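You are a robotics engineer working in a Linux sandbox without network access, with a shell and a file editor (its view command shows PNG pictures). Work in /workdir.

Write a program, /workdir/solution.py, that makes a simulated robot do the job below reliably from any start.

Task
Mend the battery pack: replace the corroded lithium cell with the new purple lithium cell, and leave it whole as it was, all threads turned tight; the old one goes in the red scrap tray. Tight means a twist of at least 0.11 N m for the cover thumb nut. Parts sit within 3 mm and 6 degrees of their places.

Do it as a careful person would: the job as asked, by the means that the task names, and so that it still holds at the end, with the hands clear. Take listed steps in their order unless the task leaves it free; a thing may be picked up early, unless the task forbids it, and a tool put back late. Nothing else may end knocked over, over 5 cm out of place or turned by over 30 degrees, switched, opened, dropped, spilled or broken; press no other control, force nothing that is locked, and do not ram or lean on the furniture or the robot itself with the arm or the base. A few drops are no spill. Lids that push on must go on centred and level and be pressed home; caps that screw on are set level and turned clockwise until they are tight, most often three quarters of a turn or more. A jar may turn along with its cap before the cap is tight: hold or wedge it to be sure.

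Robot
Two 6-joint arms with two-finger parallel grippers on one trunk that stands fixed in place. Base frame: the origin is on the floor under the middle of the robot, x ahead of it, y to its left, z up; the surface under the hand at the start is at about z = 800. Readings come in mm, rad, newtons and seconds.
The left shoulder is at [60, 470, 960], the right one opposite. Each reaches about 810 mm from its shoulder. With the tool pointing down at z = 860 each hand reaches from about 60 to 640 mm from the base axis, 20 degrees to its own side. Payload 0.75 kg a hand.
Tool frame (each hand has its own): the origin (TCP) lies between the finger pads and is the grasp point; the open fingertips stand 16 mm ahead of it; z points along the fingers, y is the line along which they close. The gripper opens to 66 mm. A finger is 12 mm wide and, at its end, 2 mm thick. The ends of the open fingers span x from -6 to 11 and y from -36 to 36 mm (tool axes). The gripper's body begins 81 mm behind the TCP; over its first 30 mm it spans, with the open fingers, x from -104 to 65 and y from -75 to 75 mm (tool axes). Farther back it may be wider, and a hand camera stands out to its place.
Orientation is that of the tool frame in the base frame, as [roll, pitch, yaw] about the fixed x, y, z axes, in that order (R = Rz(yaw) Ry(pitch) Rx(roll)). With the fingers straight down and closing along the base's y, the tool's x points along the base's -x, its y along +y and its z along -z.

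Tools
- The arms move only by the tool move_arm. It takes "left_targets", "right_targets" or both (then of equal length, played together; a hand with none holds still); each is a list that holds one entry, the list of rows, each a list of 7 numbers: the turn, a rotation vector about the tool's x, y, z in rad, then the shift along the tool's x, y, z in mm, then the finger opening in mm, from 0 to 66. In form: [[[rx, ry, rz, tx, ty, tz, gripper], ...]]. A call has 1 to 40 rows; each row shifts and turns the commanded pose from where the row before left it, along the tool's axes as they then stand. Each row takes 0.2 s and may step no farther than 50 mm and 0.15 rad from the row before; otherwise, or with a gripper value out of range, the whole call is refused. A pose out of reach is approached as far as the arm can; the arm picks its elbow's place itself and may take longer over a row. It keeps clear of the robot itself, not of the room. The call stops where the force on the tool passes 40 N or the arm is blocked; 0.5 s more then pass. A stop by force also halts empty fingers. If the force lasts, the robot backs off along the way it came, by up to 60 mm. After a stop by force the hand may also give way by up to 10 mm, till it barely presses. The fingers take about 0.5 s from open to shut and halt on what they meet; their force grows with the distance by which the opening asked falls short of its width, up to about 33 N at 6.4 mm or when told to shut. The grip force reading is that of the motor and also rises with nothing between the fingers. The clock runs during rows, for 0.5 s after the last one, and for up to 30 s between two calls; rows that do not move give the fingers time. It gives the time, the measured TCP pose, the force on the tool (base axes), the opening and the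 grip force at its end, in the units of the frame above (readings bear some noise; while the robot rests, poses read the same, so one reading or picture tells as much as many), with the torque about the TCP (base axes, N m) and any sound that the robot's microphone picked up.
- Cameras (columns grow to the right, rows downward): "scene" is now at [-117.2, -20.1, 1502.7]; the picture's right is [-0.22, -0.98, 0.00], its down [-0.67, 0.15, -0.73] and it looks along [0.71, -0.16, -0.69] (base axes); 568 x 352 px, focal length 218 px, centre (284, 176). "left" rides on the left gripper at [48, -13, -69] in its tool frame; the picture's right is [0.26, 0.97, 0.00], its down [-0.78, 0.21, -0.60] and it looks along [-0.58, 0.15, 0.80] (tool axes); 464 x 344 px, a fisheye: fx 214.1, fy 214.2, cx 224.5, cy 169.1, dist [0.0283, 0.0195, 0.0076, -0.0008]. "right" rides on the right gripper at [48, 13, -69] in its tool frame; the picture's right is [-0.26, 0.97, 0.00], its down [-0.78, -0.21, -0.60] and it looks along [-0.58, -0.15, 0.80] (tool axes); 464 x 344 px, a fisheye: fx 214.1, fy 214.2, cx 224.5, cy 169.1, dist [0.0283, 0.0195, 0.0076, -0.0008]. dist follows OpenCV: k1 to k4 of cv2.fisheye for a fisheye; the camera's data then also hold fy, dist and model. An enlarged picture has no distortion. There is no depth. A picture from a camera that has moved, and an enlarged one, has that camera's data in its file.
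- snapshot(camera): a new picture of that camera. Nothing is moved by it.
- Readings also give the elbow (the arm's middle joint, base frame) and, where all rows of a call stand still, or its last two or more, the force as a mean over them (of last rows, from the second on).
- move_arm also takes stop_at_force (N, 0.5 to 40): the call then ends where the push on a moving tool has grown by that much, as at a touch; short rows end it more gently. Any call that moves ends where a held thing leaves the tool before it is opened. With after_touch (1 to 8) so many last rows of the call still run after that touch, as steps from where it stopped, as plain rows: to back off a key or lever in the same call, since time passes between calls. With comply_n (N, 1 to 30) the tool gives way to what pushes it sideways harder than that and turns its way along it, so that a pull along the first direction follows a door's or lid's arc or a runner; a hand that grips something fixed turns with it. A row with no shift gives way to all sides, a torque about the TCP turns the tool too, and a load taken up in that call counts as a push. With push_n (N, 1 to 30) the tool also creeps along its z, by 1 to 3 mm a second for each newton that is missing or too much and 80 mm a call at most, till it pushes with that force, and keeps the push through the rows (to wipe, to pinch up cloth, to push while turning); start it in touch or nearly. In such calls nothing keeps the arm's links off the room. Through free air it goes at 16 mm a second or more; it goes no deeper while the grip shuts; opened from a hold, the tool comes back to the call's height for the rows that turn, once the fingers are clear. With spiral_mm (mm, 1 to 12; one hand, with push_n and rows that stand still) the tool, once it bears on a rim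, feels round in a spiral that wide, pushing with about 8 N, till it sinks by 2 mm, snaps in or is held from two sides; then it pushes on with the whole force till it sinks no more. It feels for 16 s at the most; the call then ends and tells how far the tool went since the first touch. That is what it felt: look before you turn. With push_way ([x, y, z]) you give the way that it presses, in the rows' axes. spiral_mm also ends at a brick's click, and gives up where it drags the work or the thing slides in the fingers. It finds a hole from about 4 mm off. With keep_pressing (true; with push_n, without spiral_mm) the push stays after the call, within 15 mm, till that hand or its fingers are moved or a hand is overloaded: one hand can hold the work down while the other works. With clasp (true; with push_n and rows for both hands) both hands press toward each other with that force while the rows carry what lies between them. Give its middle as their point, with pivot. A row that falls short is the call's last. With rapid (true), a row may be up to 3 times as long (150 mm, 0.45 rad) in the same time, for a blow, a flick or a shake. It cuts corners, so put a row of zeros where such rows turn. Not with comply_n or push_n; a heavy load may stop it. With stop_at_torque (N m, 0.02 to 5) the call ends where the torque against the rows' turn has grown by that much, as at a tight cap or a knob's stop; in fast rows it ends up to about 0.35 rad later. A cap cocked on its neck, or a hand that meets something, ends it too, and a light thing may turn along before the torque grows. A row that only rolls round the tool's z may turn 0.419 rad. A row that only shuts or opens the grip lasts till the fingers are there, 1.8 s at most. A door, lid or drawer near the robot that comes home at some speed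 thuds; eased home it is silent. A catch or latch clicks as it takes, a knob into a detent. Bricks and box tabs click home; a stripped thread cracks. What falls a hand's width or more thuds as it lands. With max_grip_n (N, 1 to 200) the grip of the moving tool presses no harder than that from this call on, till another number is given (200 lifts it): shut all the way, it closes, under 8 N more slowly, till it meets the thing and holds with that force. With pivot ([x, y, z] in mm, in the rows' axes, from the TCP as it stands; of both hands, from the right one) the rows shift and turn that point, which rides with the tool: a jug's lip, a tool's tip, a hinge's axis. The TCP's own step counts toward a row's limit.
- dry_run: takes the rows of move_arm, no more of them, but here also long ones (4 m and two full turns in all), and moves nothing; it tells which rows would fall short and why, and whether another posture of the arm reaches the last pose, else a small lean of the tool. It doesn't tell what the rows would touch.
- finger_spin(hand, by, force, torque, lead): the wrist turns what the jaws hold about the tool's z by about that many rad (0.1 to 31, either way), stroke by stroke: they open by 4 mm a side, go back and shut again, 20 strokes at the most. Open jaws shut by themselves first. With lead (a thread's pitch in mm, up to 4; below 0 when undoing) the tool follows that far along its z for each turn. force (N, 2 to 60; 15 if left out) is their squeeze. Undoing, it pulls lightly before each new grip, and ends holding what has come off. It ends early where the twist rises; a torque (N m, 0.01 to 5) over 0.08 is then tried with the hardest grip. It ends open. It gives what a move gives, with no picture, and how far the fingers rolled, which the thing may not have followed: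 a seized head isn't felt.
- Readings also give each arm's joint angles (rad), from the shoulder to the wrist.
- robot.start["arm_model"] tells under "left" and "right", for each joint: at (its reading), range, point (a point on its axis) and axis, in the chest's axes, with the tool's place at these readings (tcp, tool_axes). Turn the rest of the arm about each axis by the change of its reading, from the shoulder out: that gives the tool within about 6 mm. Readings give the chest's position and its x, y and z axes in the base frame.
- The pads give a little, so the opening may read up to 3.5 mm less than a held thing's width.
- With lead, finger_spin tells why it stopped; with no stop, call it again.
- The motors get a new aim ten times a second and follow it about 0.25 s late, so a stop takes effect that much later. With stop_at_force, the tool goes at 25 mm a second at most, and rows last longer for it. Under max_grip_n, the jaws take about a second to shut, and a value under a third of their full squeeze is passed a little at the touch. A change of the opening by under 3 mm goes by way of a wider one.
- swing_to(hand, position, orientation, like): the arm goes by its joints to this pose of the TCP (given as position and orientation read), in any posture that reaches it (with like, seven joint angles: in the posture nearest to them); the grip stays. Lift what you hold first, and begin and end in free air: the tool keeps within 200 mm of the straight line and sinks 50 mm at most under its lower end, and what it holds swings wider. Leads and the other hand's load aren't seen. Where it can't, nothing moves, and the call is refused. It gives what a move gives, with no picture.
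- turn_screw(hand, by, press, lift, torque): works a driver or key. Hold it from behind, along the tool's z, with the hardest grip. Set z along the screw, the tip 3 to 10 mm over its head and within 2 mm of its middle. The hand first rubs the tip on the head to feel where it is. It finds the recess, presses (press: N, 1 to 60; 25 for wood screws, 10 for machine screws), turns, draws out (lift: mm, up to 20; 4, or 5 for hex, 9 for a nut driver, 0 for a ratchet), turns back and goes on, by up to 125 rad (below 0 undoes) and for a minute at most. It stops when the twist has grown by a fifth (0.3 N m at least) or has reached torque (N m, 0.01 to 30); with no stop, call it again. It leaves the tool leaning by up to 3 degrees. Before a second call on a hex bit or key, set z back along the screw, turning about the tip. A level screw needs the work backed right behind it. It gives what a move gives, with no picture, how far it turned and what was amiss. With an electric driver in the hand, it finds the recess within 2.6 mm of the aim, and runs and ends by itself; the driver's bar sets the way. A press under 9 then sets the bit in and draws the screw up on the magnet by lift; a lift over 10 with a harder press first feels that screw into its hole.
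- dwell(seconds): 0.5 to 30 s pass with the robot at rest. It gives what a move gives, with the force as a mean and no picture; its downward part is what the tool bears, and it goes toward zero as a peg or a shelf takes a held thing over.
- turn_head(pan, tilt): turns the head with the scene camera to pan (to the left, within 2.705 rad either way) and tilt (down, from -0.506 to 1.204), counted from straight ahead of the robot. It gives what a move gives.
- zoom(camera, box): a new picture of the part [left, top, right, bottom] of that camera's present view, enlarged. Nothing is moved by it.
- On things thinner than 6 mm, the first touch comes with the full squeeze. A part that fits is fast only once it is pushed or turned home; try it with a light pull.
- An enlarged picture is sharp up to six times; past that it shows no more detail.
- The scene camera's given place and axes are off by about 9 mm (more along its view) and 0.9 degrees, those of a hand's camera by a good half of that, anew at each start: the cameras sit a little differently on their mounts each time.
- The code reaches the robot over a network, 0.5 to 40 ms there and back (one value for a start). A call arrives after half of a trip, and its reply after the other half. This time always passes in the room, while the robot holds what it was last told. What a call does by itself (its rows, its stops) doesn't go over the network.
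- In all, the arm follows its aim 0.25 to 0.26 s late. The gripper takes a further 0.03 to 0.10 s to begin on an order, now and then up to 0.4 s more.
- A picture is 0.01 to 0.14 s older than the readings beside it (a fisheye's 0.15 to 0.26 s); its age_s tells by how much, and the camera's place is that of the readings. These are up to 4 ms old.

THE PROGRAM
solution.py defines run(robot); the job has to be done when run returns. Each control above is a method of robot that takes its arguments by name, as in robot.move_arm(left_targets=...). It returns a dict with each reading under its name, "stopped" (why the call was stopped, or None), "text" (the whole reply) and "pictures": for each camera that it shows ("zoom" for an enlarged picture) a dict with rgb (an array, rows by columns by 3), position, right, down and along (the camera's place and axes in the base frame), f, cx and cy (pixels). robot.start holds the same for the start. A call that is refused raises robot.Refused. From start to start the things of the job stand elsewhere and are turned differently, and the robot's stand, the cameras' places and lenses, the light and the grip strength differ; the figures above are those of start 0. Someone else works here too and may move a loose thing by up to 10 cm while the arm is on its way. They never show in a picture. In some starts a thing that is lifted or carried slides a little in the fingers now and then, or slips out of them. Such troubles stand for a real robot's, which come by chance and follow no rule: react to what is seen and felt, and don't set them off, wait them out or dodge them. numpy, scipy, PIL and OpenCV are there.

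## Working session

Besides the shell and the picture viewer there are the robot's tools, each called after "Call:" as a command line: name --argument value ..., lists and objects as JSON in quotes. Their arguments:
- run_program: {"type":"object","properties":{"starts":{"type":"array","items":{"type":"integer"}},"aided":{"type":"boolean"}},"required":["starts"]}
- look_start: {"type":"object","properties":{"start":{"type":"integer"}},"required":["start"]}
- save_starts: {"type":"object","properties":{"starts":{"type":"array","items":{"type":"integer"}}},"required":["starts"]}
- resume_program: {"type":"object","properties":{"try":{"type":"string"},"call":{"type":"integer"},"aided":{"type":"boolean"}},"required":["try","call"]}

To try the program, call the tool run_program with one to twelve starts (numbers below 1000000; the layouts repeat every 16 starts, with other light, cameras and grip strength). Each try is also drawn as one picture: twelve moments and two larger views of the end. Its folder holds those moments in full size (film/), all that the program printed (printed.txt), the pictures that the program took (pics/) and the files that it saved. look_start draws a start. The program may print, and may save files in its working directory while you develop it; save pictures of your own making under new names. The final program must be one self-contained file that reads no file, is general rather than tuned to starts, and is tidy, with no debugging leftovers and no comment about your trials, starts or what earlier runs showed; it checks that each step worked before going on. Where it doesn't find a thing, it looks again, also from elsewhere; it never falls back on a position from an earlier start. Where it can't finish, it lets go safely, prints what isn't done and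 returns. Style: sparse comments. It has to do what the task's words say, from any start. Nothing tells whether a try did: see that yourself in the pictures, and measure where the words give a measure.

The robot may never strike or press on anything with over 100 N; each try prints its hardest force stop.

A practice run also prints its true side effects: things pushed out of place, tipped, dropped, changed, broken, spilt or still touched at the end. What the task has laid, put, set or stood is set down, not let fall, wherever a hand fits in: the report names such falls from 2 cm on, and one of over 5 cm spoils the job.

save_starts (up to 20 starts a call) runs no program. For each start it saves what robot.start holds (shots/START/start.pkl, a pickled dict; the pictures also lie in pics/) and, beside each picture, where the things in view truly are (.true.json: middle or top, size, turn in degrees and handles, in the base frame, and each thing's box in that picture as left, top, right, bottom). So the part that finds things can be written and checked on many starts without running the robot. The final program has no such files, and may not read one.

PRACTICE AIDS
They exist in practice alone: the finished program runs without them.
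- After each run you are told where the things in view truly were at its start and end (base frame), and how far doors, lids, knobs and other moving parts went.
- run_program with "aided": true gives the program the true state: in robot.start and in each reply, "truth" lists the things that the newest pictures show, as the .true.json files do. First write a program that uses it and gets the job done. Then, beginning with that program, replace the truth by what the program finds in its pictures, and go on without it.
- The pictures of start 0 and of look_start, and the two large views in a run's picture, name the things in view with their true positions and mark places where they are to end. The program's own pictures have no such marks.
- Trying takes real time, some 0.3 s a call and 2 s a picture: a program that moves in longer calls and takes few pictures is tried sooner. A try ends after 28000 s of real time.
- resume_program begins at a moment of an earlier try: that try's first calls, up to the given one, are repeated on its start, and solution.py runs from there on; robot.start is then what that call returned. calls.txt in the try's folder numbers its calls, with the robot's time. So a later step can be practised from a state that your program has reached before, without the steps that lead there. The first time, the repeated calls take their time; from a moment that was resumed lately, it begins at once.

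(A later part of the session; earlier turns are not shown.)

View /workdir/pics/m0.png

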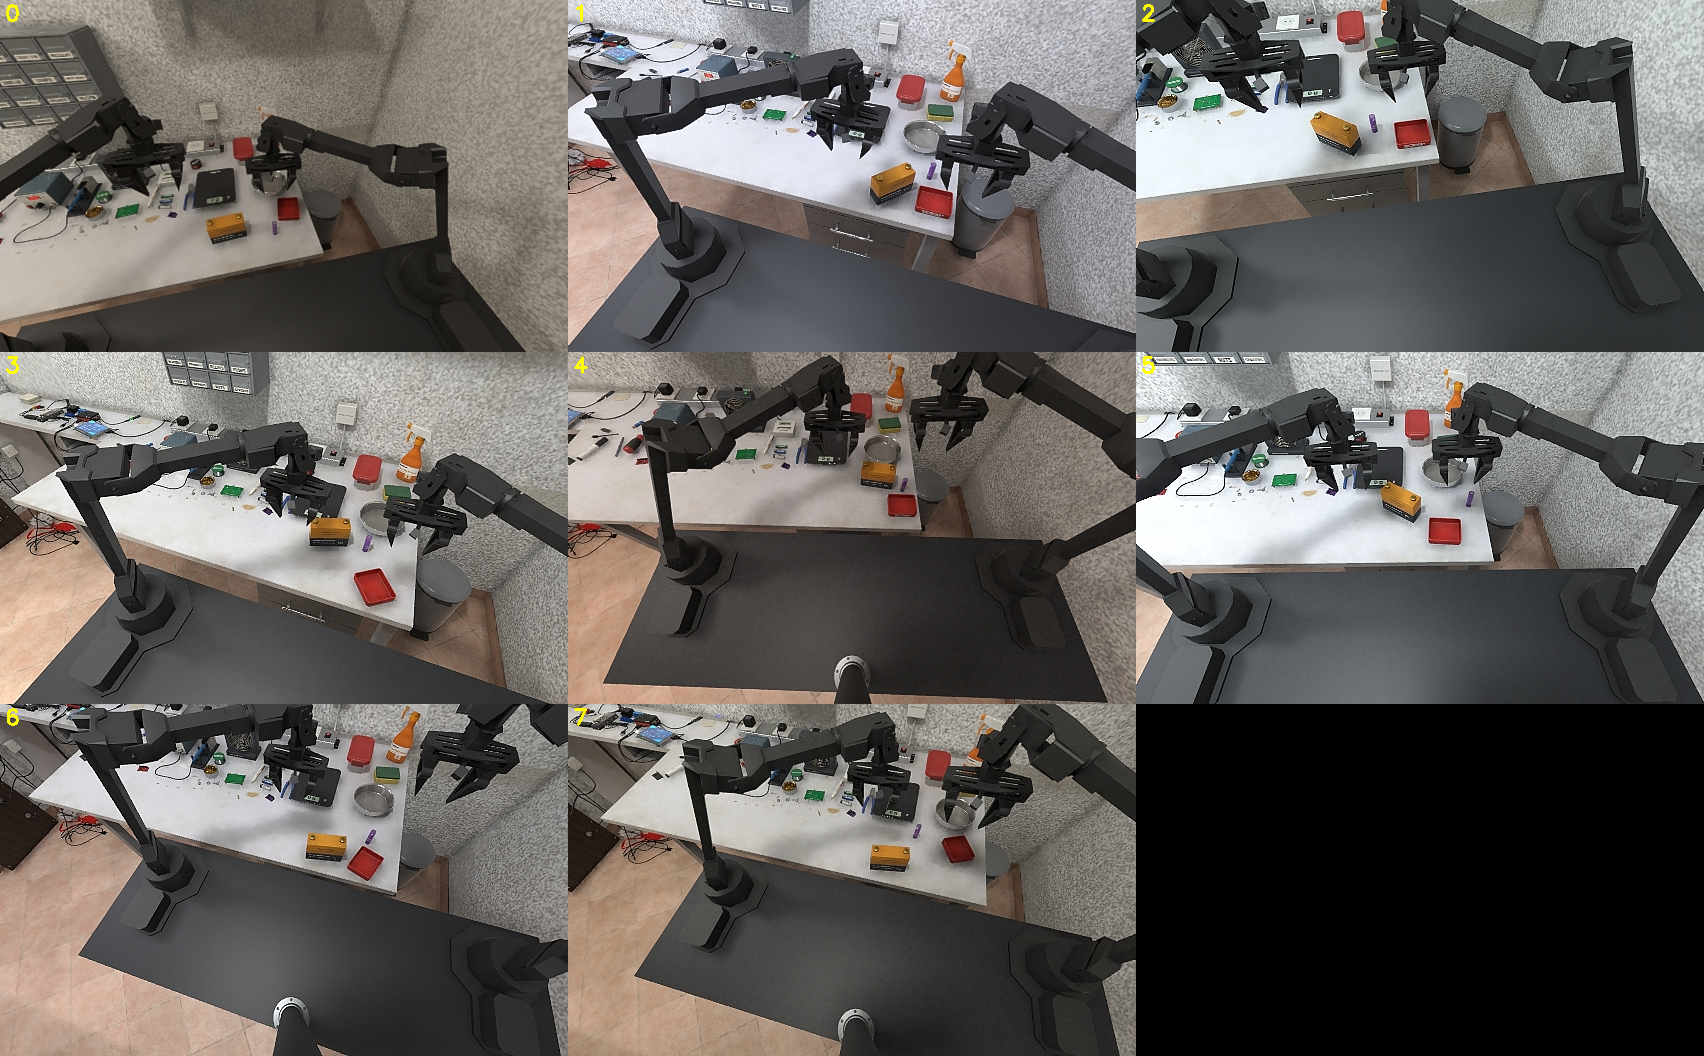

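View /workdir/pics/m1.png

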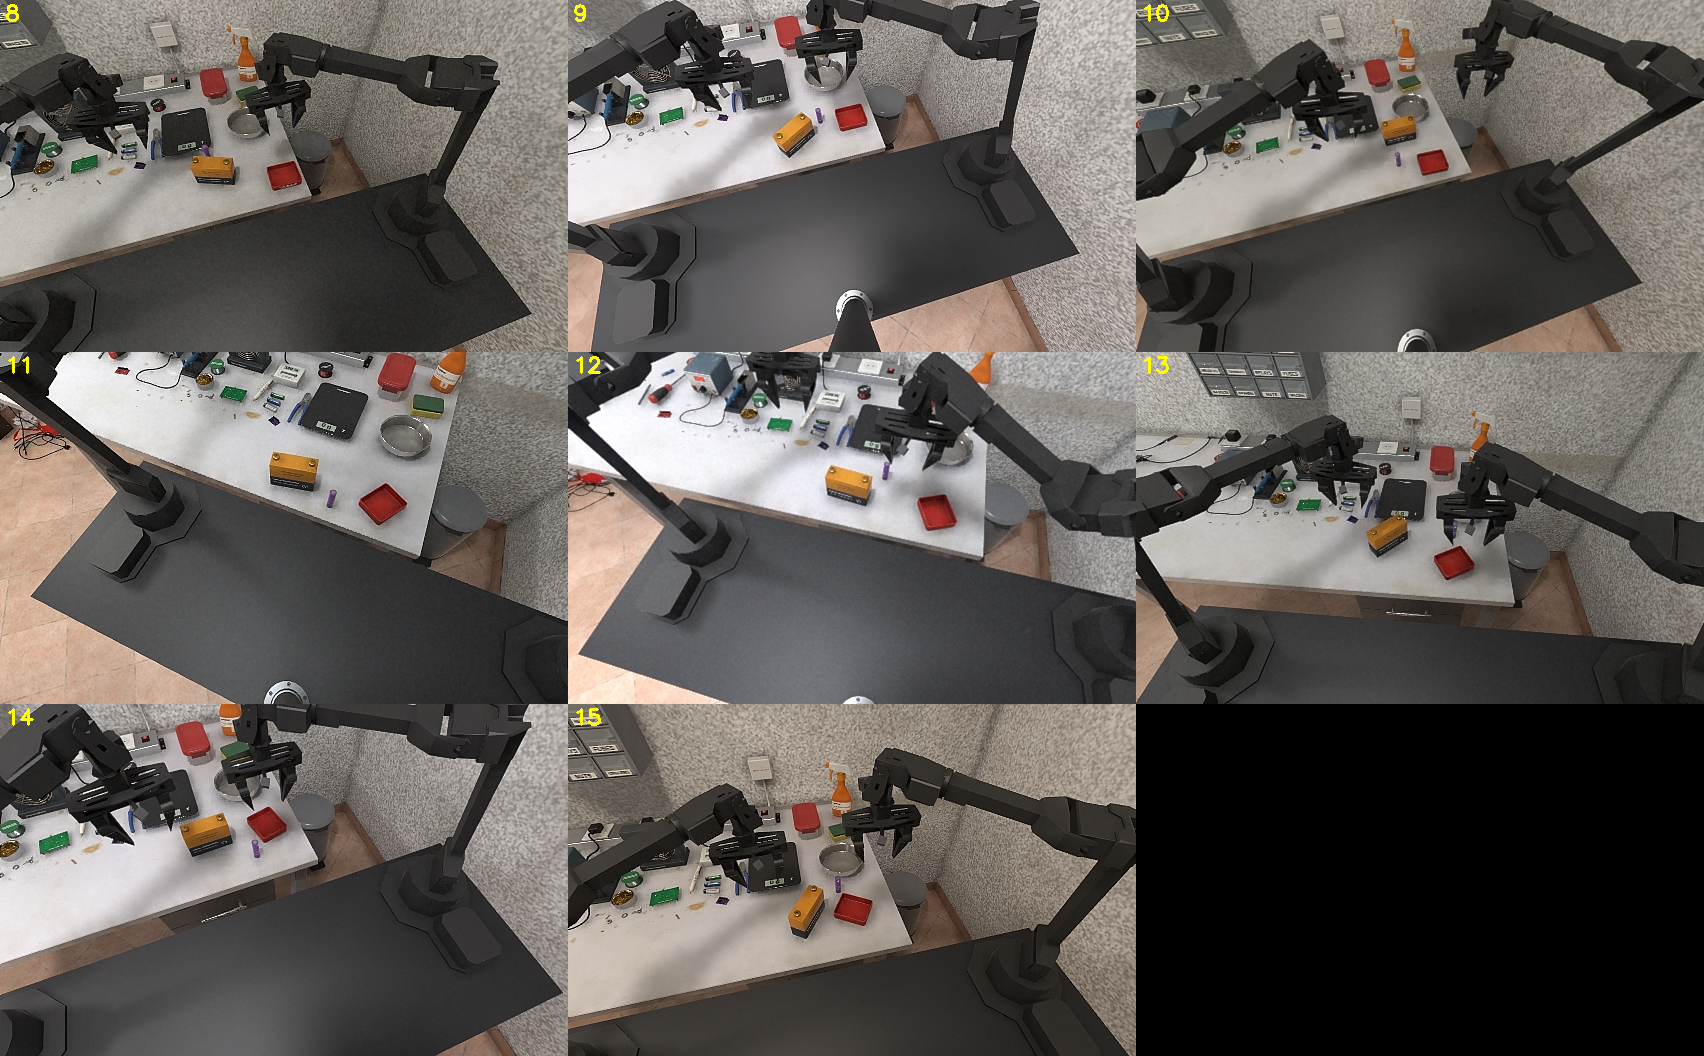

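```bash
cd /workdir; cat > base.py <<'E'
import numpy as np, cv2, pickle, time
from scipy.spatial.transform import Rotation as Rot
np.set_printoptions(precision=2, suppress=True, linewidth=200)
def Rm(o): return Rot.from_euler('xyz', o).as_matrix()
def down(yaw):
    return Rot.from_euler('z', yaw).as_matrix() @ np.diag([-1.,1,-1])
def show(r, h, tag=''):
    print(tag, 't',r['t'], r[h+'_position'], r[h+'_orientation'], 'F',r[h+'_ft_force'], 'T',r[h+'_wrist_torque'], 'op',r[h+'_opening'], r[h+'_grip_force'], 'stop', r['stopped'])
E
cat base.py - > solution.py <<'E'
def run(robot):
    r = robot.start
    print([k for k in dir(robot) if not k.startswith('_')])
    print(r.get('truth'))
    z = robot.zoom(camera='scene', box=[190,190,290,252])
    print(z['text']); print(list(z.keys()), list(z['pictures'].keys()))
    h='left'
    p=np.array(r[h+'_position']); R=Rm(r[h+'_orientation'])
    for tgt in ([356,79,1000],[356,79,950],[353,125,940],[353,125,925]):
        d=np.array(tgt)-p
        n=int(np.ceil(np.linalg.norm(d)/25))
        rows=[[0,0,0,*(R.T@d/n),66]]*n
        r=robot.move_arm(left_targets=[[list(map(float,x)) for x in rows]])
        p=np.array(tgt,float)
        print(r['text']); print(list(r.keys()), list(r['pictures'].keys()))
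        print(r.get('truth'))
        z=robot.snapshot(camera='left')
        print(z['text'])
        z=robot.zoom(camera='left', box=[150,50,330,230])
        print(z['text'], {k:(v.shape if k=='rgb' else v) for k,v in z['pictures']['zoom'].items()})
    r=robot.move_arm(left_targets=[[[0,0,0,0,0,0,0]]])
    print(r['text'])
    z=robot.snapshot(camera='left')
    z=robot.zoom(camera='left', box=[150,50,330,230])
    z = robot.zoom(camera='scene', box=[190,180,290,242])
E
```

```text
(no output)
```

Call:
run_program --starts '[0]' --aided true

```text
start 0: the program ran to its end; ended at 6 s after 17 calls; force stops 0; side effects: none; picture: runs/002_start0/film.png
truly, at the start (base frame, mm): battery case middle [356.0, 79.0, 849.0], turned -86.0 degrees; purple lithium cell middle [330.0, -83.0, 832.0], turned 130.0 degrees; orange battery cover middle [356.0, 79.0, 865.0], turned -86.0 degrees; cover thumb nut middle [353.0, 125.0, 894.0], turned -86.0 degrees; cover thumb nut middle [360.0, 32.0, 894.0], turned -86.0 degrees; red scrap tray top [421.0, -153.0, 804.0], turned -9.0 degrees; red scrap tray middle [421.0, -153.0, 812.0], turned -9.0 degrees; steel parts dish middle [570.0, -100.0, 821.0], turned -90.0 degrees; parts scale tare button middle [524.0, 75.0, 819.0], slid to -0.0 (shut 0.0, open 2.0); purple spare board middle [495.0, 295.0, 804.0], turned -113.0 degrees; parts scale middle [610.0, 130.0, 809.0], turned -90.0 degrees; pliers middle [581.0, 229.0, 807.0], turned 2.0 degrees; silver rechargeable cell middle [540.0, 330.0, 807.0], turned 169.0 degrees; blue rechargeable cell middle [570.0, 330.0, 807.0], turned 174.0 degrees
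truly, at the end (base frame, mm): battery case middle [356.0, 79.0, 849.0], turned -86.0 degrees; purple lithium cell middle [330.0, -83.0, 832.0], turned 130.0 degrees; orange battery cover middle [356.0, 79.0, 865.0], turned -86.0 degrees; cover thumb nut middle [353.0, 125.0, 894.0], turned -86.0 degrees; cover thumb nut middle [360.0, 32.0, 894.0], turned -86.0 degrees; red scrap tray top [421.0, -153.0, 804.0], turned -9.0 degrees; parts scale tare button middle [524.0, 75.0, 819.0], slid to -0.0 (shut 0.0, open 2.0); red scrap tray middle [421.0, -153.0, 812.0], turned -9.0 degrees; purple spare board middle [495.0, 295.0, 804.0], turned -113.0 degrees; pliers middle [581.0, 229.0, 807.0], turned 2.0 degrees; parts scale middle [610.0, 130.0, 809.0], turned -90.0 degrees; silver rechargeable cell middle [540.0, 330.0, 807.0], turned 169.0 degrees; steel parts dish middle [570.0, -100.0, 821.0], turned -90.0 degrees; blue rechargeable cell middle [570.0, 330.0, 807.0], turned 174.0 degrees; green rechargeable cell middle [600.0, 330.0, 807.0], turned 180.0 degrees; flux pen middle [604.0, 387.0, 807.0], turned -97.0 degrees
truly, parts that move: parts scale tare button slides from 0 (shut) to 2 (open) mm: -0 at the start, -0 to -0 on the way, -0 at the end
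red scrap tray', 'centre': [421.0, -153.0, 812.0], 'size': [100.0, 85.0, 25.0], 'yaw': -9.0, 'tilt': 0, 'foot_top_z': [800.0, 825.0]}, {'name': 'purple spare board', 'centre': [495.0, 295.0, 804.0], 'size': [36.0, 22.0, 9.0], 'yaw': -113.0, 'tilt': 0, 'foot_top_z': [800.0, 809.0]}, {'name': 'pliers', 'centre': [581.0, 229.0, 807.0], 'size': [147.0, 34.0, 13.0], 'yaw': 2.0, 'tilt': 1, 'foot_top_z': [799.0, 814.0], 'handles': [[546.0, 234.0, 806.0]]}, {'name': 'parts scale', 'centre': [610.0, 130.0, 809.0], 'size': [170.0, 220.0, 18.0], 'yaw': -90.0, 'tilt': 0, 'foot_top_z': [800.0, 818.0]}, {'name': 'silver rechargeable cell', 'centre': [540.0, 330.0, 807.0], 'size': [14.0, 14.0, 50.0], 'yaw': 169.0, 'tilt': 90, 'foot_top_z': [800.0, 813.0]}, {'name': 'steel parts dish', 'centre': [570.0, -100.0, 821.0], 'size': [150.0, 146.0, 42.0], 'yaw': -90.0, 'tilt': 0, 'foot_top_z': [800.0, 842.0]}, {'name': 'blue rechargeable cell', 'centre': [570.0, 330.0, 807.0], 'size': [14.0, 14.0, 50.0], 'yaw': 174.0, 'tilt': 90, 'foot_top_z': [800.0, 813.0]}, {'name': 'green rechargeable cell', 'centre': [600.0, 330.0, 807.0], 'size': [14.0, 14.0, 50.0], 'yaw': 180.0, 'tilt': 90, 'foot_top_z': [800.0, 813.0]}, {'name': 'flux pen', 'centre': [604.0, 387.0, 807.0], 'size': [16.0, 14.0, 121.0], 'yaw': -97.0, 'tilt': 90, 'foot_top_z': [797.0, 816.0]}]
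taken
2.19 times; it has an f, cx and cy of its own {'position': array([308.5, 109.6, 994.6]), 'right': array([-0.26,  0.97,  0.02]), 'down': array([0.78, 0.2 , 0.59]), 'along': array([ 0.57,  0.16, -0.81]), 'f': 468.6, 'cx': 187.2, 'cy': 314.1, 'age_s': 0.243, 'rgb': (464, 464, 3)}
t: 5.8
left_position: [353.8, 123.2, 923.2]
left_orientation: [3.127, -0.01, 3.141]
left_ft_force: [4.5, -3.4, 0.8]
left_mean force: [3.13, -4.0, 1.21]
left_wrist_torque: [0.19, 0.02, -0.04]
left_opening: 0.0
left_grip_force: 26.1
left_joint angles: [0.867, 0.401, 0.0, 1.475, 0.0, 1.285, 0.866]
left_elbow: [171.2, 339.0, 1213.0]
right_position: [340.6, -91.0, 1028.1]
right_orientation: [-3.127, -0.009, -3.138]
right_ft_force: [-1.8, -2.1, -2.1]
right_mean force: [-2.03, -2.75, -1.36]
right_wrist_torque: [0.14, -0.05, -0.03]
right_opening: 65.9
right_grip_force: 0.1
right_joint angles: [0.934, 0.414, 0.0, 1.1, -0.002, 1.644, 0.93]
right_elbow: [163.8, -328.8, 1211.1]
left joints allow a turn about the tool's z of: [3.84, -2.094]
chest position: [0.2, -0.0, 959.9]
chest axes: [[1.0, 0.0, 0.0], [0.0, 1.0, 0.0], [0.0, 0.0, 1.0]]
head pan, tilt: [-0.22, 0.756]
```

```bash
cd /workdir/runs/002_start0; ls -R . | head -60; cat calls.txt; cut -c1-400 printed.txt | grep -v -E "^right_|chest|head pan" | head -120
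```

```text
.:
calls.txt
film
film.png
pics
printed.txt
solution.py

./film:
00_0s.png
01_0s.png
02_0s.png
03_6s.png
04_6s.png
05_6s.png
06_6s.png
07_6s.png
08_6s.png
09_6s.png
10_6s.png
11_6s.png

./pics:
000_left.json
000_left.png
000_right.json
000_right.png
000_scene.json
000_scene.png
001_zoom.json
001_zoom.png
003_left.json
003_left.png
004_zoom.json
004_zoom.png
006_left.json
006_left.png
007_zoom.json
007_zoom.png
009_left.json
009_left.png
010_zoom.json
010_zoom.png
012_left.json
012_left.png
013_zoom.json
013_zoom.png
016_left.json
016_left.png
017_zoom.json
017_zoom.png
018_zoom.json
018_zoom.png
1 0.0 s zoom
2 2.0 s move_arm
3 2.0 s snapshot
4 2.0 s zoom
5 2.9 s move_arm
6 3.0 s snapshot
7 3.0 s zoom
8 3.9 s move_arm
9 3.9 s snapshot
10 3.9 s zoom
11 4.7 s move_arm
12 4.7 s snapshot
13 4.7 s zoom
14 5.8 s move_arm
15 5.8 s snapshot
16 5.9 s zoom
17 5.9 s zoom
['Refused', 'start']
[{'name': 'battery case', 'centre': [356.0, 79.0, 849.0], 'size': [122.0, 46.0, 98.0], 'yaw': -86.0, 'tilt': 0, 'foot_top_z': [800.0, 898.0]}, {'name': 'purple lithium cell', 'centre': [330.0, -83.0, 832.0], 'size': [18.0, 18.0, 65.0], 'yaw': 130.0, 'tilt': 0, 'foot_top_z': [800.0, 865.0]}, {'name': 'orange battery cover', 'centre': [356.0, 79.0, 865.0], 'size': [122.0, 46.0, 47.0], 'yaw': -86.0, 
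5.68 times; it has an f, cx and cy of its own
['stopped', 'text', '5.68 times; it has an f, cx and cy of its own', 'truth', 'pictures'] ['zoom']
t: 2.0
left_position: [355.3, 81.9, 1001.3]
left_orientation: [3.123, -0.012, -3.14]
left_ft_force: [-5.7, 7.4, -3.1]
left_wrist_torque: [0.19, 0.06, -0.01]
left_opening: 65.9
left_grip_force: 0.1
left_joint angles: [0.922, 0.483, 0.0, 1.077, -0.002, 1.604, 0.922]
left_elbow: [176.1, 317.0, 1198.1]
left joints allow a turn about the tool's z of: [3.84, -2.094]
[{'name': 'battery case', 'centre': [356.0, 79.0, 849.0], 'size': [122.0, 46.0, 98.0], 'yaw': -86.0, 'tilt': 0, 'foot_top_z': [800.0, 898.0]}, {'name': 'purple lithium cell', 'centre': [330.0, -83.0, 832.0], 'size': [18.0, 18.0, 65.0], 'yaw': 130.0, 'tilt': 0, 'foot_top_z': [800.0, 865.0]}, {'name': 'orange battery cover', 'centre': [356.0, 79.0, 865.0], 'size': [122.0, 46.0, 47.0], 'yaw': -86.0, 
taken
2.19 times; it has an f, cx and cy of its own {'position': array([ 309.3,   68.2, 1071.4]), 'right': array([-0.26,  0.97,  0.02]), 'down': array([0.78, 0.19, 0.59]), 'along': array([ 0.57,  0.17, -0.81]), 'f': 468.6, 'cx': 187.2, 'cy': 314.1, 'age_s': 0.235, 'rgb': (464, 464, 3)}
t: 2.9
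left_position: [358.1, 78.4, 955.9]
left_orientation: [3.134, -0.002, -3.14]
left_ft_force: [0.5, -0.5, 2.9]
left_wrist_torque: [0.12, 0.04, 0.0]
left_opening: 65.9
left_grip_force: 0.0
left_joint angles: [0.922, 0.501, 0.0, 1.201, -0.002, 1.449, 0.922]
left_elbow: [178.8, 314.0, 1195.1]
left joints allow a turn about the tool's z of: [3.84, -2.094]
[{'name': 'battery case', 'centre': [356.0, 79.0, 849.0], 'size': [122.0, 46.0, 98.0], 'yaw': -86.0, 'tilt': 0, 'foot_top_z': [800.0, 898.0]}, {'name': 'purple lithium cell', 'centre': [330.0, -83.0, 832.0], 'size': [18.0, 18.0, 65.0], 'yaw': 130.0, 'tilt': 0, 'foot_top_z': [800.0, 865.0]}, {'name': 'orange battery cover', 'centre': [356.0, 79.0, 865.0], 'size': [122.0, 46.0, 47.0], 'yaw': -86.0, 
taken
2.19 times; it has an f, cx and cy of its own {'position': array([ 311.5,   65.7, 1025.2]), 'right': array([-0.26,  0.97,  0.01]), 'down': array([0.78, 0.2 , 0.6 ]), 'along': array([ 0.57,  0.16, -0.8 ]), 'f': 468.6, 'cx': 187.2, 'cy': 314.1, 'age_s': 0.237, 'rgb': (464, 464, 3)}
t: 3.9
left_position: [354.5, 122.8, 932.9]
left_orientation: [3.115, -0.017, -3.14]
left_ft_force: [5.8, -7.4, 0.4]
left_wrist_torque: [0.14, 0.08, 0.0]
left_opening: 65.9
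left_grip_force: 0.1
left_joint angles: [0.869, 0.403, 0.0, 1.438, -0.002, 1.332, 0.869]
left_elbow: [170.8, 338.1, 1213.0]
left joints allow a turn about the tool's z of: [3.84, -2.094]
[{'name': 'battery case', 'centre': [356.0, 79.0, 849.0], 'size': [122.0, 46.0, 98.0], 'yaw': -86.0, 'tilt': 0, 'foot_top_z': [800.0, 898.0]}, {'name': 'purple lithium cell', 'centre': [330.0, -83.0, 832.0], 'size': [18.0, 18.0, 65.0], 'yaw': 130.0, 'tilt': 0, 'foot_top_z': [800.0, 865.0]}, {'name': 'orange battery cover', 'centre': [356.0, 79.0, 865.0], 'size': [122.0, 46.0, 47.0], 'yaw': -86.0, 
taken
2.19 times; it has an f, cx and cy of its own {'position': array([ 309. ,  109.1, 1003. ]), 'right': array([-0.26,  0.97,  0.03]), 'down': array([0.79, 0.19, 0.59]), 'along': array([ 0.56,  0.17, -0.81]), 'f': 468.6, 'cx': 187.2, 'cy': 314.1, 'age_s': 0.24, 'rgb': (464, 464, 3)}
t: 4.7
left_position: [354.4, 122.9, 924.4]
left_orientation: [3.126, -0.01, 3.141]
left_ft_force: [3.0, -3.3, 1.2]
left_wrist_torque: [0.12, 0.02, 0.0]
left_opening: 65.9
left_grip_force: 0.1
left_joint angles: [0.867, 0.401, 0.0, 1.47, -0.002, 1.29, 0.867]
left_elbow: [171.2, 339.0, 1213.0]
left joints allow a turn about the tool's z of: [3.84, -2.094]
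[{'name': 'battery case', 'centre': [356.0, 79.0, 849.0], 'size': [122.0, 46.0, 98.0], 'yaw': -86.0, 'tilt': 0, 'foot_top_z': [800.0, 898.0]}, {'name': 'purple lithium cell', 'centre': [330.0, -83.0, 832.0], 'size': [18.0, 18.0, 65.0], 'yaw': 130.0, 'tilt': 0, 'foot_top_z': [800.0, 865.0]}, {'name': 'orange battery cover', 'centre': [356.0, 79.0, 865.0], 'size': [122.0, 46.0, 47.0], 'yaw': -86.0, 
taken
2.19 times; it has an f, cx and cy of its own {'position': array([308.5, 109.6, 994.6]), 'right': array([-0.26,  0.97,  0.02]), 'down': array([0.78, 0.2 , 0.59]), 'along': array([ 0.57,  0.16, -0.81]), 'f': 468.6, 'cx': 187.2, 'cy': 314.1, 'age_s': 0.243, 'rgb': (464, 464, 3)}
t: 5.8
left_position: [353.8, 123.2, 923.2]
left_orientation: [3.127, -0.01, 3.141]
left_ft_force: [4.5, -3.4, 0.8]
left_mean force: [3.13, -4.0, 1.21]
left_wrist_torque: [0.19, 0.02, -0.04]
left_opening: 0.0
left_grip_force: 26.1
left_joint angles: [0.867, 0.401, 0.0, 1.475, 0.0, 1.285, 0.866]
left_elbow: [171.2, 339.0, 1213.0]
left joints allow a turn about the tool's z of: [3.84, -2.094]
```

View /workdir/runs/002_start0/film.png

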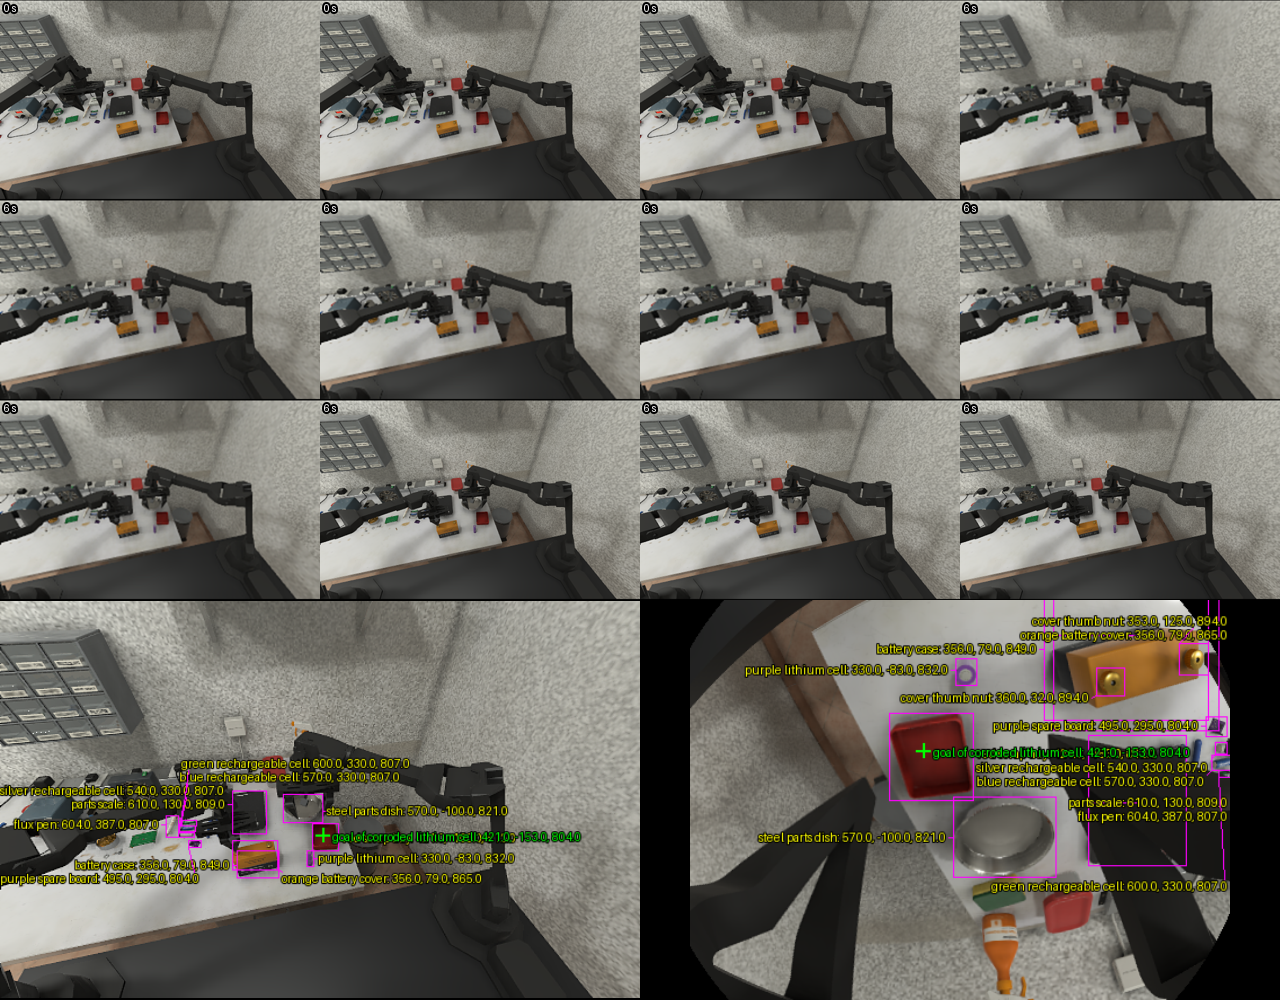

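```bash
cd /workdir; cat > mm.py <<'E'
import sys,cv2,numpy as np
# usage: mm.py out ncols height files...
out,n,H=sys.argv[1],int(sys.argv[2]),int(sys.argv[3]); fs=sys.argv[4:]
ims=[]
for f in fs:
    im=cv2.imread(f); s=H/im.shape[0]; im=cv2.resize(im,None,fx=s,fy=s,interpolation=cv2.INTER_AREA if s<1 else cv2.INTER_CUBIC)[:H]
    cv2.putText(im,f.split('/')[-1][:-4],(3,14),0,0.5,(0,255,255),1); ims.append(im)
rows=[np.hstack(ims[i:i+n]) for i in range(0,len(ims),n)]
W=max(r.shape[1] for r in rows)
cv2.imwrite(out,np.vstack([np.pad(r,((0,0),(0,W-r.shape[1]),(0,0))) for r in rows]))
E
cd runs/002_start0/pics; python3 /workdir/mm.py /workdir/pics/a.png 3 400 001_zoom.png 018_zoom.png 003_left.png 004_zoom.png 012_left.png 013_zoom.png 016_left.png 017_zoom.png 007_zoom.png
```

```text
(no output)
```

View /workdir/pics/a.png

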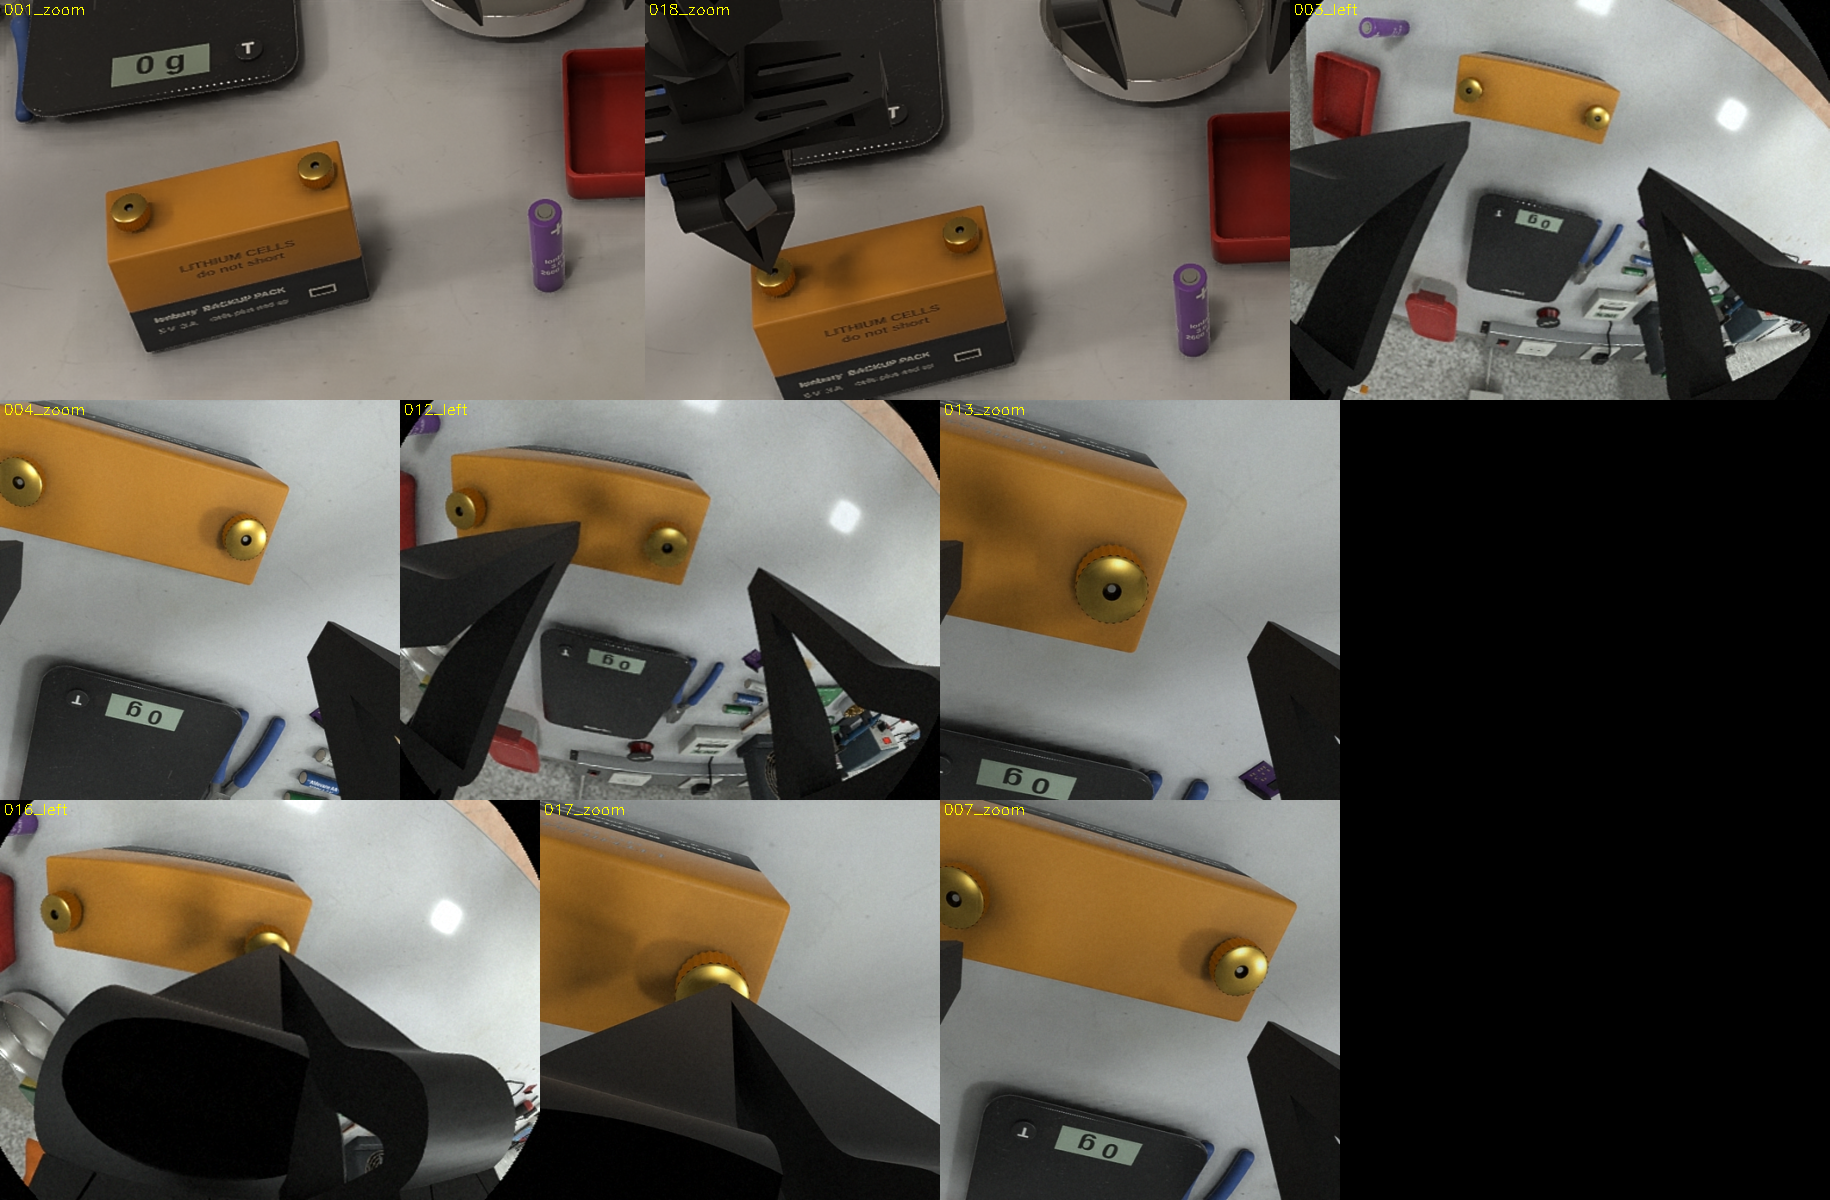

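```bash
cd /workdir; cat runs/002_start0/pics/004_zoom.json; echo; cat > dev.py <<'E'
import numpy as np, cv2, json, pickle
from scipy.spatial.transform import Rotation as Rot
np.set_printoptions(precision=2, suppress=True, linewidth=200)
def load(path):
    d=json.load(open(path+'.json')); d={k:(np.array(v) if isinstance(v,list) else v) for k,v in d.items()}
    d['rgb']=cv2.imread(path+'.png')[:,:,::-1].copy(); return d
def proj(p,X):
    X=np.atleast_2d(X); R=np.array([p['right'],p['down'],p['along']]); c=(X-p['position'])@R.T
    if p.get('model')=='fisheye':
        r=np.hypot(c[:,0],c[:,1]); th=np.arctan2(r,c[:,2]); k=p['dist']; td=th*(1+k[0]*th**2+k[1]*th**4+k[2]*th**6+k[3]*th**8)
        return np.c_[p['cx']+p['f']*td*c[:,0]/r, p['cy']+p['fy']*td*c[:,1]/r]
    return np.c_[p['cx']+p['f']*c[:,0]/c[:,2], p['cy']+p['f']*c[:,1]/c[:,2]]
def boxpts(c,yaw,L,W,z):
    R=Rot.from_euler('z',yaw,degrees=True).as_matrix()
    cs=np.array([[L,W,0],[-L,W,0],[-L,-W,0],[L,-W,0],[L,W,0]])/2
    P=np.vstack([np.linspace(cs[i],cs[i+1],20) for i in range(4)])
    return P@R.T+[c[0],c[1],z]
def circ(c,r,z,n=40):
    a=np.linspace(0,2*np.pi,n); return np.c_[c[0]+r*np.cos(a),c[1]+r*np.sin(a),np.full(n,z)]
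def draw(im,uv,col=(0,255,0),s=1):
    cv2.polylines(im,[np.round(uv*16*s).astype(np.int32)],False,col,1,cv2.LINE_AA,4)
E
python3 - <<'E'
from dev import *
fs=[]
for n in ['001_zoom','003_left','004_zoom','012_left','013_zoom','000_right']:
    p=load('runs/002_start0/pics/'+n); im=p['rgb'].copy()
    for z in (889,842,800): draw(im,proj(p,boxpts((356,79),-86,122,46,z)))
    for c in ((353,125),(360,32)): draw(im,proj(p,circ(c,9,900)))
    draw(im,proj(p,circ((330,-83),9,865)))
    cv2.imwrite(f'pics/o_{n}.png',im[:,:,::-1]); fs.append(f'pics/o_{n}.png')
import os; os.system('python3 mm.py pics/a.png 3 400 '+' '.join(fs))
E
```

```text
{"position": [309.3, 68.2, 1071.4], "right": [-0.2564, 0.9664, 0.0208], "down": [0.7824, 0.1948, 0.5916], "along": [0.5676, 0.1679, -0.806], "f": 468.6, "cx": 187.2, "cy": 314.1, "age_s": 0.235}
```

View /workdir/pics/a.png

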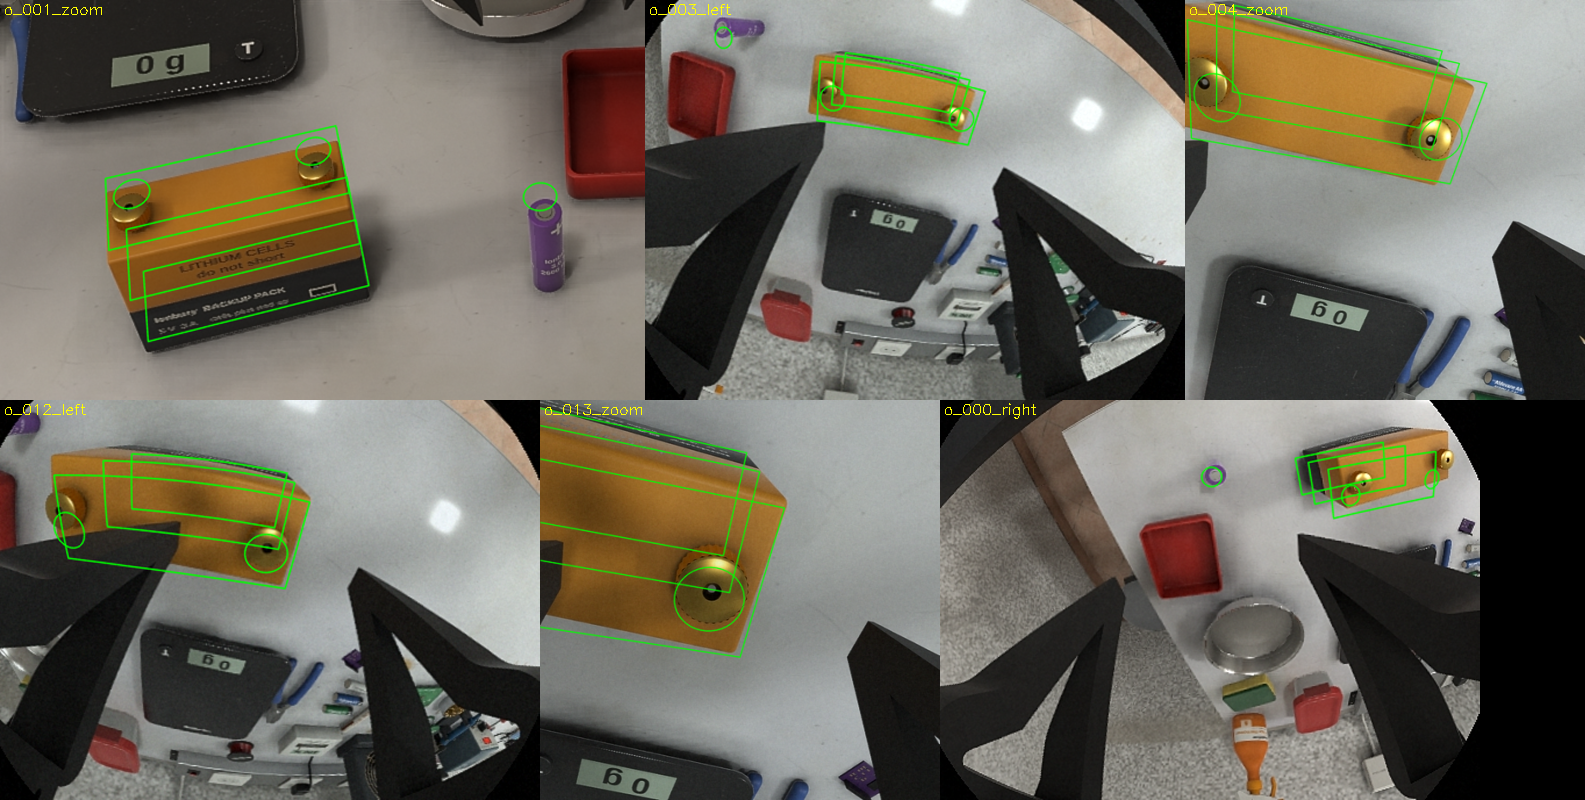

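```bash
cd /workdir; cat >> base.py <<'E'
class Arm:
    def __init__(s, robot, h):
        s.rb=robot; s.h=h; r=robot.start; s.r=r
        s.p=np.array(r[h+'_position']); s.R=Rm(r[h+'_orientation']); s.g=66.
    def rows(s,p,R=None,g=None,step=25,rstep=0.12,n=None):
        p=np.array(p,float); R=s.R if R is None else R; g=s.g if g is None else g
        rv=Rot.from_matrix(s.R.T@R).as_rotvec(); d=p-s.p
        n=n or max(1,int(np.ceil(max(np.linalg.norm(d)/step,np.linalg.norm(rv)/rstep))))
        out=[]
        for i in range(n):
            out.append([*map(float,rv/n),*map(float,s.R.T@d/n),float(g)])
            s.R=s.R@Rot.from_rotvec(rv/n).as_matrix()
        s.p=p; s.g=g
        return out
    def send(s,rows,**k):
        s.r=s.rb.move_arm(**{s.h+'_targets':[rows]},**k); return s.r
    def go(s,p,R=None,g=None,step=25,n=None,tag='',**k):
        r=s.send(s.rows(p,R,g,step,n=n),**k); s.show(tag); return r
    def show(s,tag='',r=None):
        r=r or s.r; h=s.h
        e=Rot.from_matrix(Rm(r[h+'_orientation'])@s.R.T).as_rotvec()
        print(tag,'t',r['t'],'cmd',s.p,'err',np.array(r[h+'_position'])-s.p,np.degrees(e),'q',r[h+'_joint angles'],'F',r[h+'_ft_force'],'T',r[h+'_wrist_torque'],'op',r[h+'_opening'],r[h+'_grip_force'],r['stopped'])
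def truth(r,names=('nut','cover','lithium','case')):
    for t in r.get('truth') or []:
        if any(n in t['name'] for n in names): print('   ',t['name'],t.get('centre'),t.get('size'),t.get('yaw'),t.get('tilt'),t.get('foot_top_z'))
E
cat base.py - > solution.py <<'E'
def run(robot):
    a=Arm(robot,'left')
    a.go([353,125,960],down(0))
    for i in range(4):
        a.show('dwell',robot.dwell(seconds=2))
    a.show('dwell',robot.dwell(seconds=10))
    for ax in range(3):
        for sg in (1,-1):
            for i in range(5):
                p=a.p.copy(); p[ax]+=2*sg
                a.go(p,tag=f'ax{ax}')
    print(robot.dry_run(left_targets=[[[0,0,0,0,0,10,66]]])['text'])
    a.go([353,125,920],g=40)
    a.go([353,125,908],step=4)
    a.show('dwell',robot.dwell(seconds=2))
    robot.zoom(camera='left', box=[150,50,330,230])
    robot.zoom(camera='scene', box=[190,180,290,242])
    r=robot.finger_spin(hand='left',by=-20,lead=-0.7,force=20)
    print(r['text'])
    truth(robot.zoom(camera='left', box=[150,50,330,230]))
    truth(robot.zoom(camera='scene', box=[190,180,290,242]))
E
```

```text
(no output)
```

Call:
run_program --starts '[0]' --aided true

```text
start 0: the program ran to its end; ended at 103 s after 45 calls; force stops 0; side effects: none; picture: runs/003_start0/film.png
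truly, at the start (base frame, mm): battery case middle [356.0, 79.0, 849.0], turned -86.0 degrees; purple lithium cell middle [330.0, -83.0, 832.0], turned 130.0 degrees; orange battery cover middle [356.0, 79.0, 865.0], turned -86.0 degrees; cover thumb nut middle [353.0, 125.0, 894.0], turned -86.0 degrees; cover thumb nut middle [360.0, 32.0, 894.0], turned -86.0 degrees; red scrap tray top [421.0, -153.0, 804.0], turned -9.0 degrees; red scrap tray middle [421.0, -153.0, 812.0], turned -9.0 degrees; steel parts dish middle [570.0, -100.0, 821.0], turned -90.0 degrees; parts scale tare button middle [524.0, 75.0, 819.0], slid to -0.0 (shut 0.0, open 2.0); purple spare board middle [495.0, 295.0, 804.0], turned -113.0 degrees; parts scale middle [610.0, 130.0, 809.0], turned -90.0 degrees; pliers middle [581.0, 229.0, 807.0], turned 2.0 degrees; silver rechargeable cell middle [540.0, 330.0, 807.0], turned 169.0 degrees; blue rechargeable cell middle [570.0, 330.0, 807.0], turned 174.0 degrees
truly, at the end (base frame, mm): battery case middle [356.0, 79.0, 849.0], turned -85.0 degrees; purple lithium cell middle [330.0, -83.0, 832.0], turned 130.0 degrees; orange battery cover middle [356.0, 79.0, 865.0], turned -85.0 degrees; cover thumb nut middle [353.0, 126.0, 895.0], turned 169.0 degrees; cover thumb nut middle [360.0, 32.0, 894.0], turned -85.0 degrees; red scrap tray top [421.0, -153.0, 804.0], turned -9.0 degrees; parts scale tare button middle [524.0, 75.0, 819.0], slid to -0.0 (shut 0.0, open 2.0); red scrap tray middle [421.0, -153.0, 812.0], turned -9.0 degrees; purple spare board middle [495.0, 295.0, 804.0], turned -113.0 degrees; pliers middle [581.0, 229.0, 807.0], turned 2.0 degrees; parts scale middle [610.0, 130.0, 809.0], turned -90.0 degrees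; silver rechargeable cell middle [540.0, 330.0, 807.0], turned 169.0 degrees; steel parts dish middle [570.0, -100.0, 821.0], turned -90.0 degrees; blue rechargeable cell middle [570.0, 330.0, 807.0], turned 174.0 degrees; green rechargeable cell middle [600.0, 330.0, 807.0], turned 180.0 degrees; flux pen middle [604.0, 387.0, 807.0], turned -97.0 degrees
truly, parts that move: parts scale tare button slides from 0 (shut) to 2 (open) mm: -0 at the start, -0 to -0 on the way, -0 at the end
2.0, 3.3] T [0.15, 0.1, 0.0] op 65.9 0.0 None
ax2 t 44.2 cmd [353. 125. 960.] err [ 1.8 -1.2  5.5] [-0.32 -0.29  0.09] q [0.866, 0.349, 0.0, 1.41, 0.0, 1.375, 0.866] F [0.4, -0.1, 2.6] T [0.13, 0.08, 0.01] op 65.9 0.1 None
every row is in reach
 t 45.1 cmd [353. 125. 920.] err [ 1.6 -0.6  6.1] [-0.38 -0.4   0.09] q [0.866, 0.379, 0.0, 1.499, 0.0, 1.253, 0.867] F [0.7, -0.6, 2.7] T [0.16, 0.05, -0.06] op 40.1 0.0 None
 t 46.2 cmd [353. 125. 908.] err [ 2.3 -1.   6.1] [-0.38 -0.52  0.09] q [0.866, 0.393, 0.0, 1.518, 0.0, 1.218, 0.867] F [0.5, -1.4, 2.6] T [0.14, 0.09, -0.06] op 40.1 0.1 None
dwell t 48.8 cmd [353. 125. 908.] err [ 1.9 -0.8  5.4] [-0.38 -0.4   0.09] q [0.866, 0.394, 0.0, 1.52, 0.0, 1.218, 0.867] F [0.1, 0.1, 2.1] T [0.13, 0.06, -0.04] op 40.1 0.0 None
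t: 103.2
left_position: [356.4, 122.3, 915.5]
left_orientation: [3.138, 0.01, 1.721]
left_ft_force: [-1.3, 1.8, 0.4]
left_mean force: [-2.11, 1.93, 0.11]
left_wrist_torque: [-0.04, -0.13, 0.0]
left_opening: 0.0
left_grip_force: 6.6
left_joint angles: [0.864, 0.4, 0.0, 1.504, 0.003, 1.229, -0.559]
left_elbow: [171.2, 339.9, 1212.9]
right_position: [340.5, -90.9, 1028.0]
right_orientation: [-3.126, -0.009, -3.138]
right_ft_force: [0.4, -0.2, -0.7]
right_mean force: [0.15, -0.02, 0.02]
right_wrist_torque: [-0.01, -0.01, 0.01]
right_opening: 65.9
right_grip_force: 0.1
right_joint angles: [0.935, 0.417, 0.0, 1.096, -0.002, 1.648, 0.93]
right_elbow: [164.1, -328.8, 1209.9]
chest position: [0.2, -0.0, 959.9]
chest axes: [[1.0, 0.0, 0.0], [0.0, 1.0, 0.0], [0.0, 0.0, 1.0]]
head pan, tilt: [-0.22, 0.756]
fingers rolled: -4.887
strokes: 3
stopped: the grip shut on nothing
    battery case [356.0, 79.0, 849.0] [122.0, 46.0, 98.0] -85.0 0 [800.0, 898.0]
    purple lithium cell [330.0, -83.0, 832.0] [18.0, 18.0, 65.0] 130.0 0 [800.0, 865.0]
    orange battery cover [356.0, 79.0, 865.0] [122.0, 46.0, 47.0] -85.0 0 [842.0, 889.0]
    cover thumb nut [353.0, 126.0, 895.0] [18.0, 18.0, 11.0] 169.0 0 [889.0, 900.0]
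    cover thumb nut [360.0, 32.0, 894.0] [18.0, 18.0, 11.0] -85.0 0 [889.0, 900.0]
    battery case [356.0, 79.0, 849.0] [122.0, 46.0, 98.0] -85.0 0 [800.0, 898.0]
    purple lithium cell [330.0, -83.0, 832.0] [18.0, 18.0, 65.0] 130.0 0 [800.0, 865.0]
    orange battery cover [356.0, 79.0, 865.0] [122.0, 46.0, 47.0] -85.0 0 [842.0, 889.0]
    cover thumb nut [353.0, 126.0, 895.0] [18.0, 18.0, 11.0] 169.0 0 [889.0, 900.0]
    cover thumb nut [360.0, 32.0, 894.0] [18.0, 18.0, 11.0] -85.0 0 [889.0, 900.0]
```

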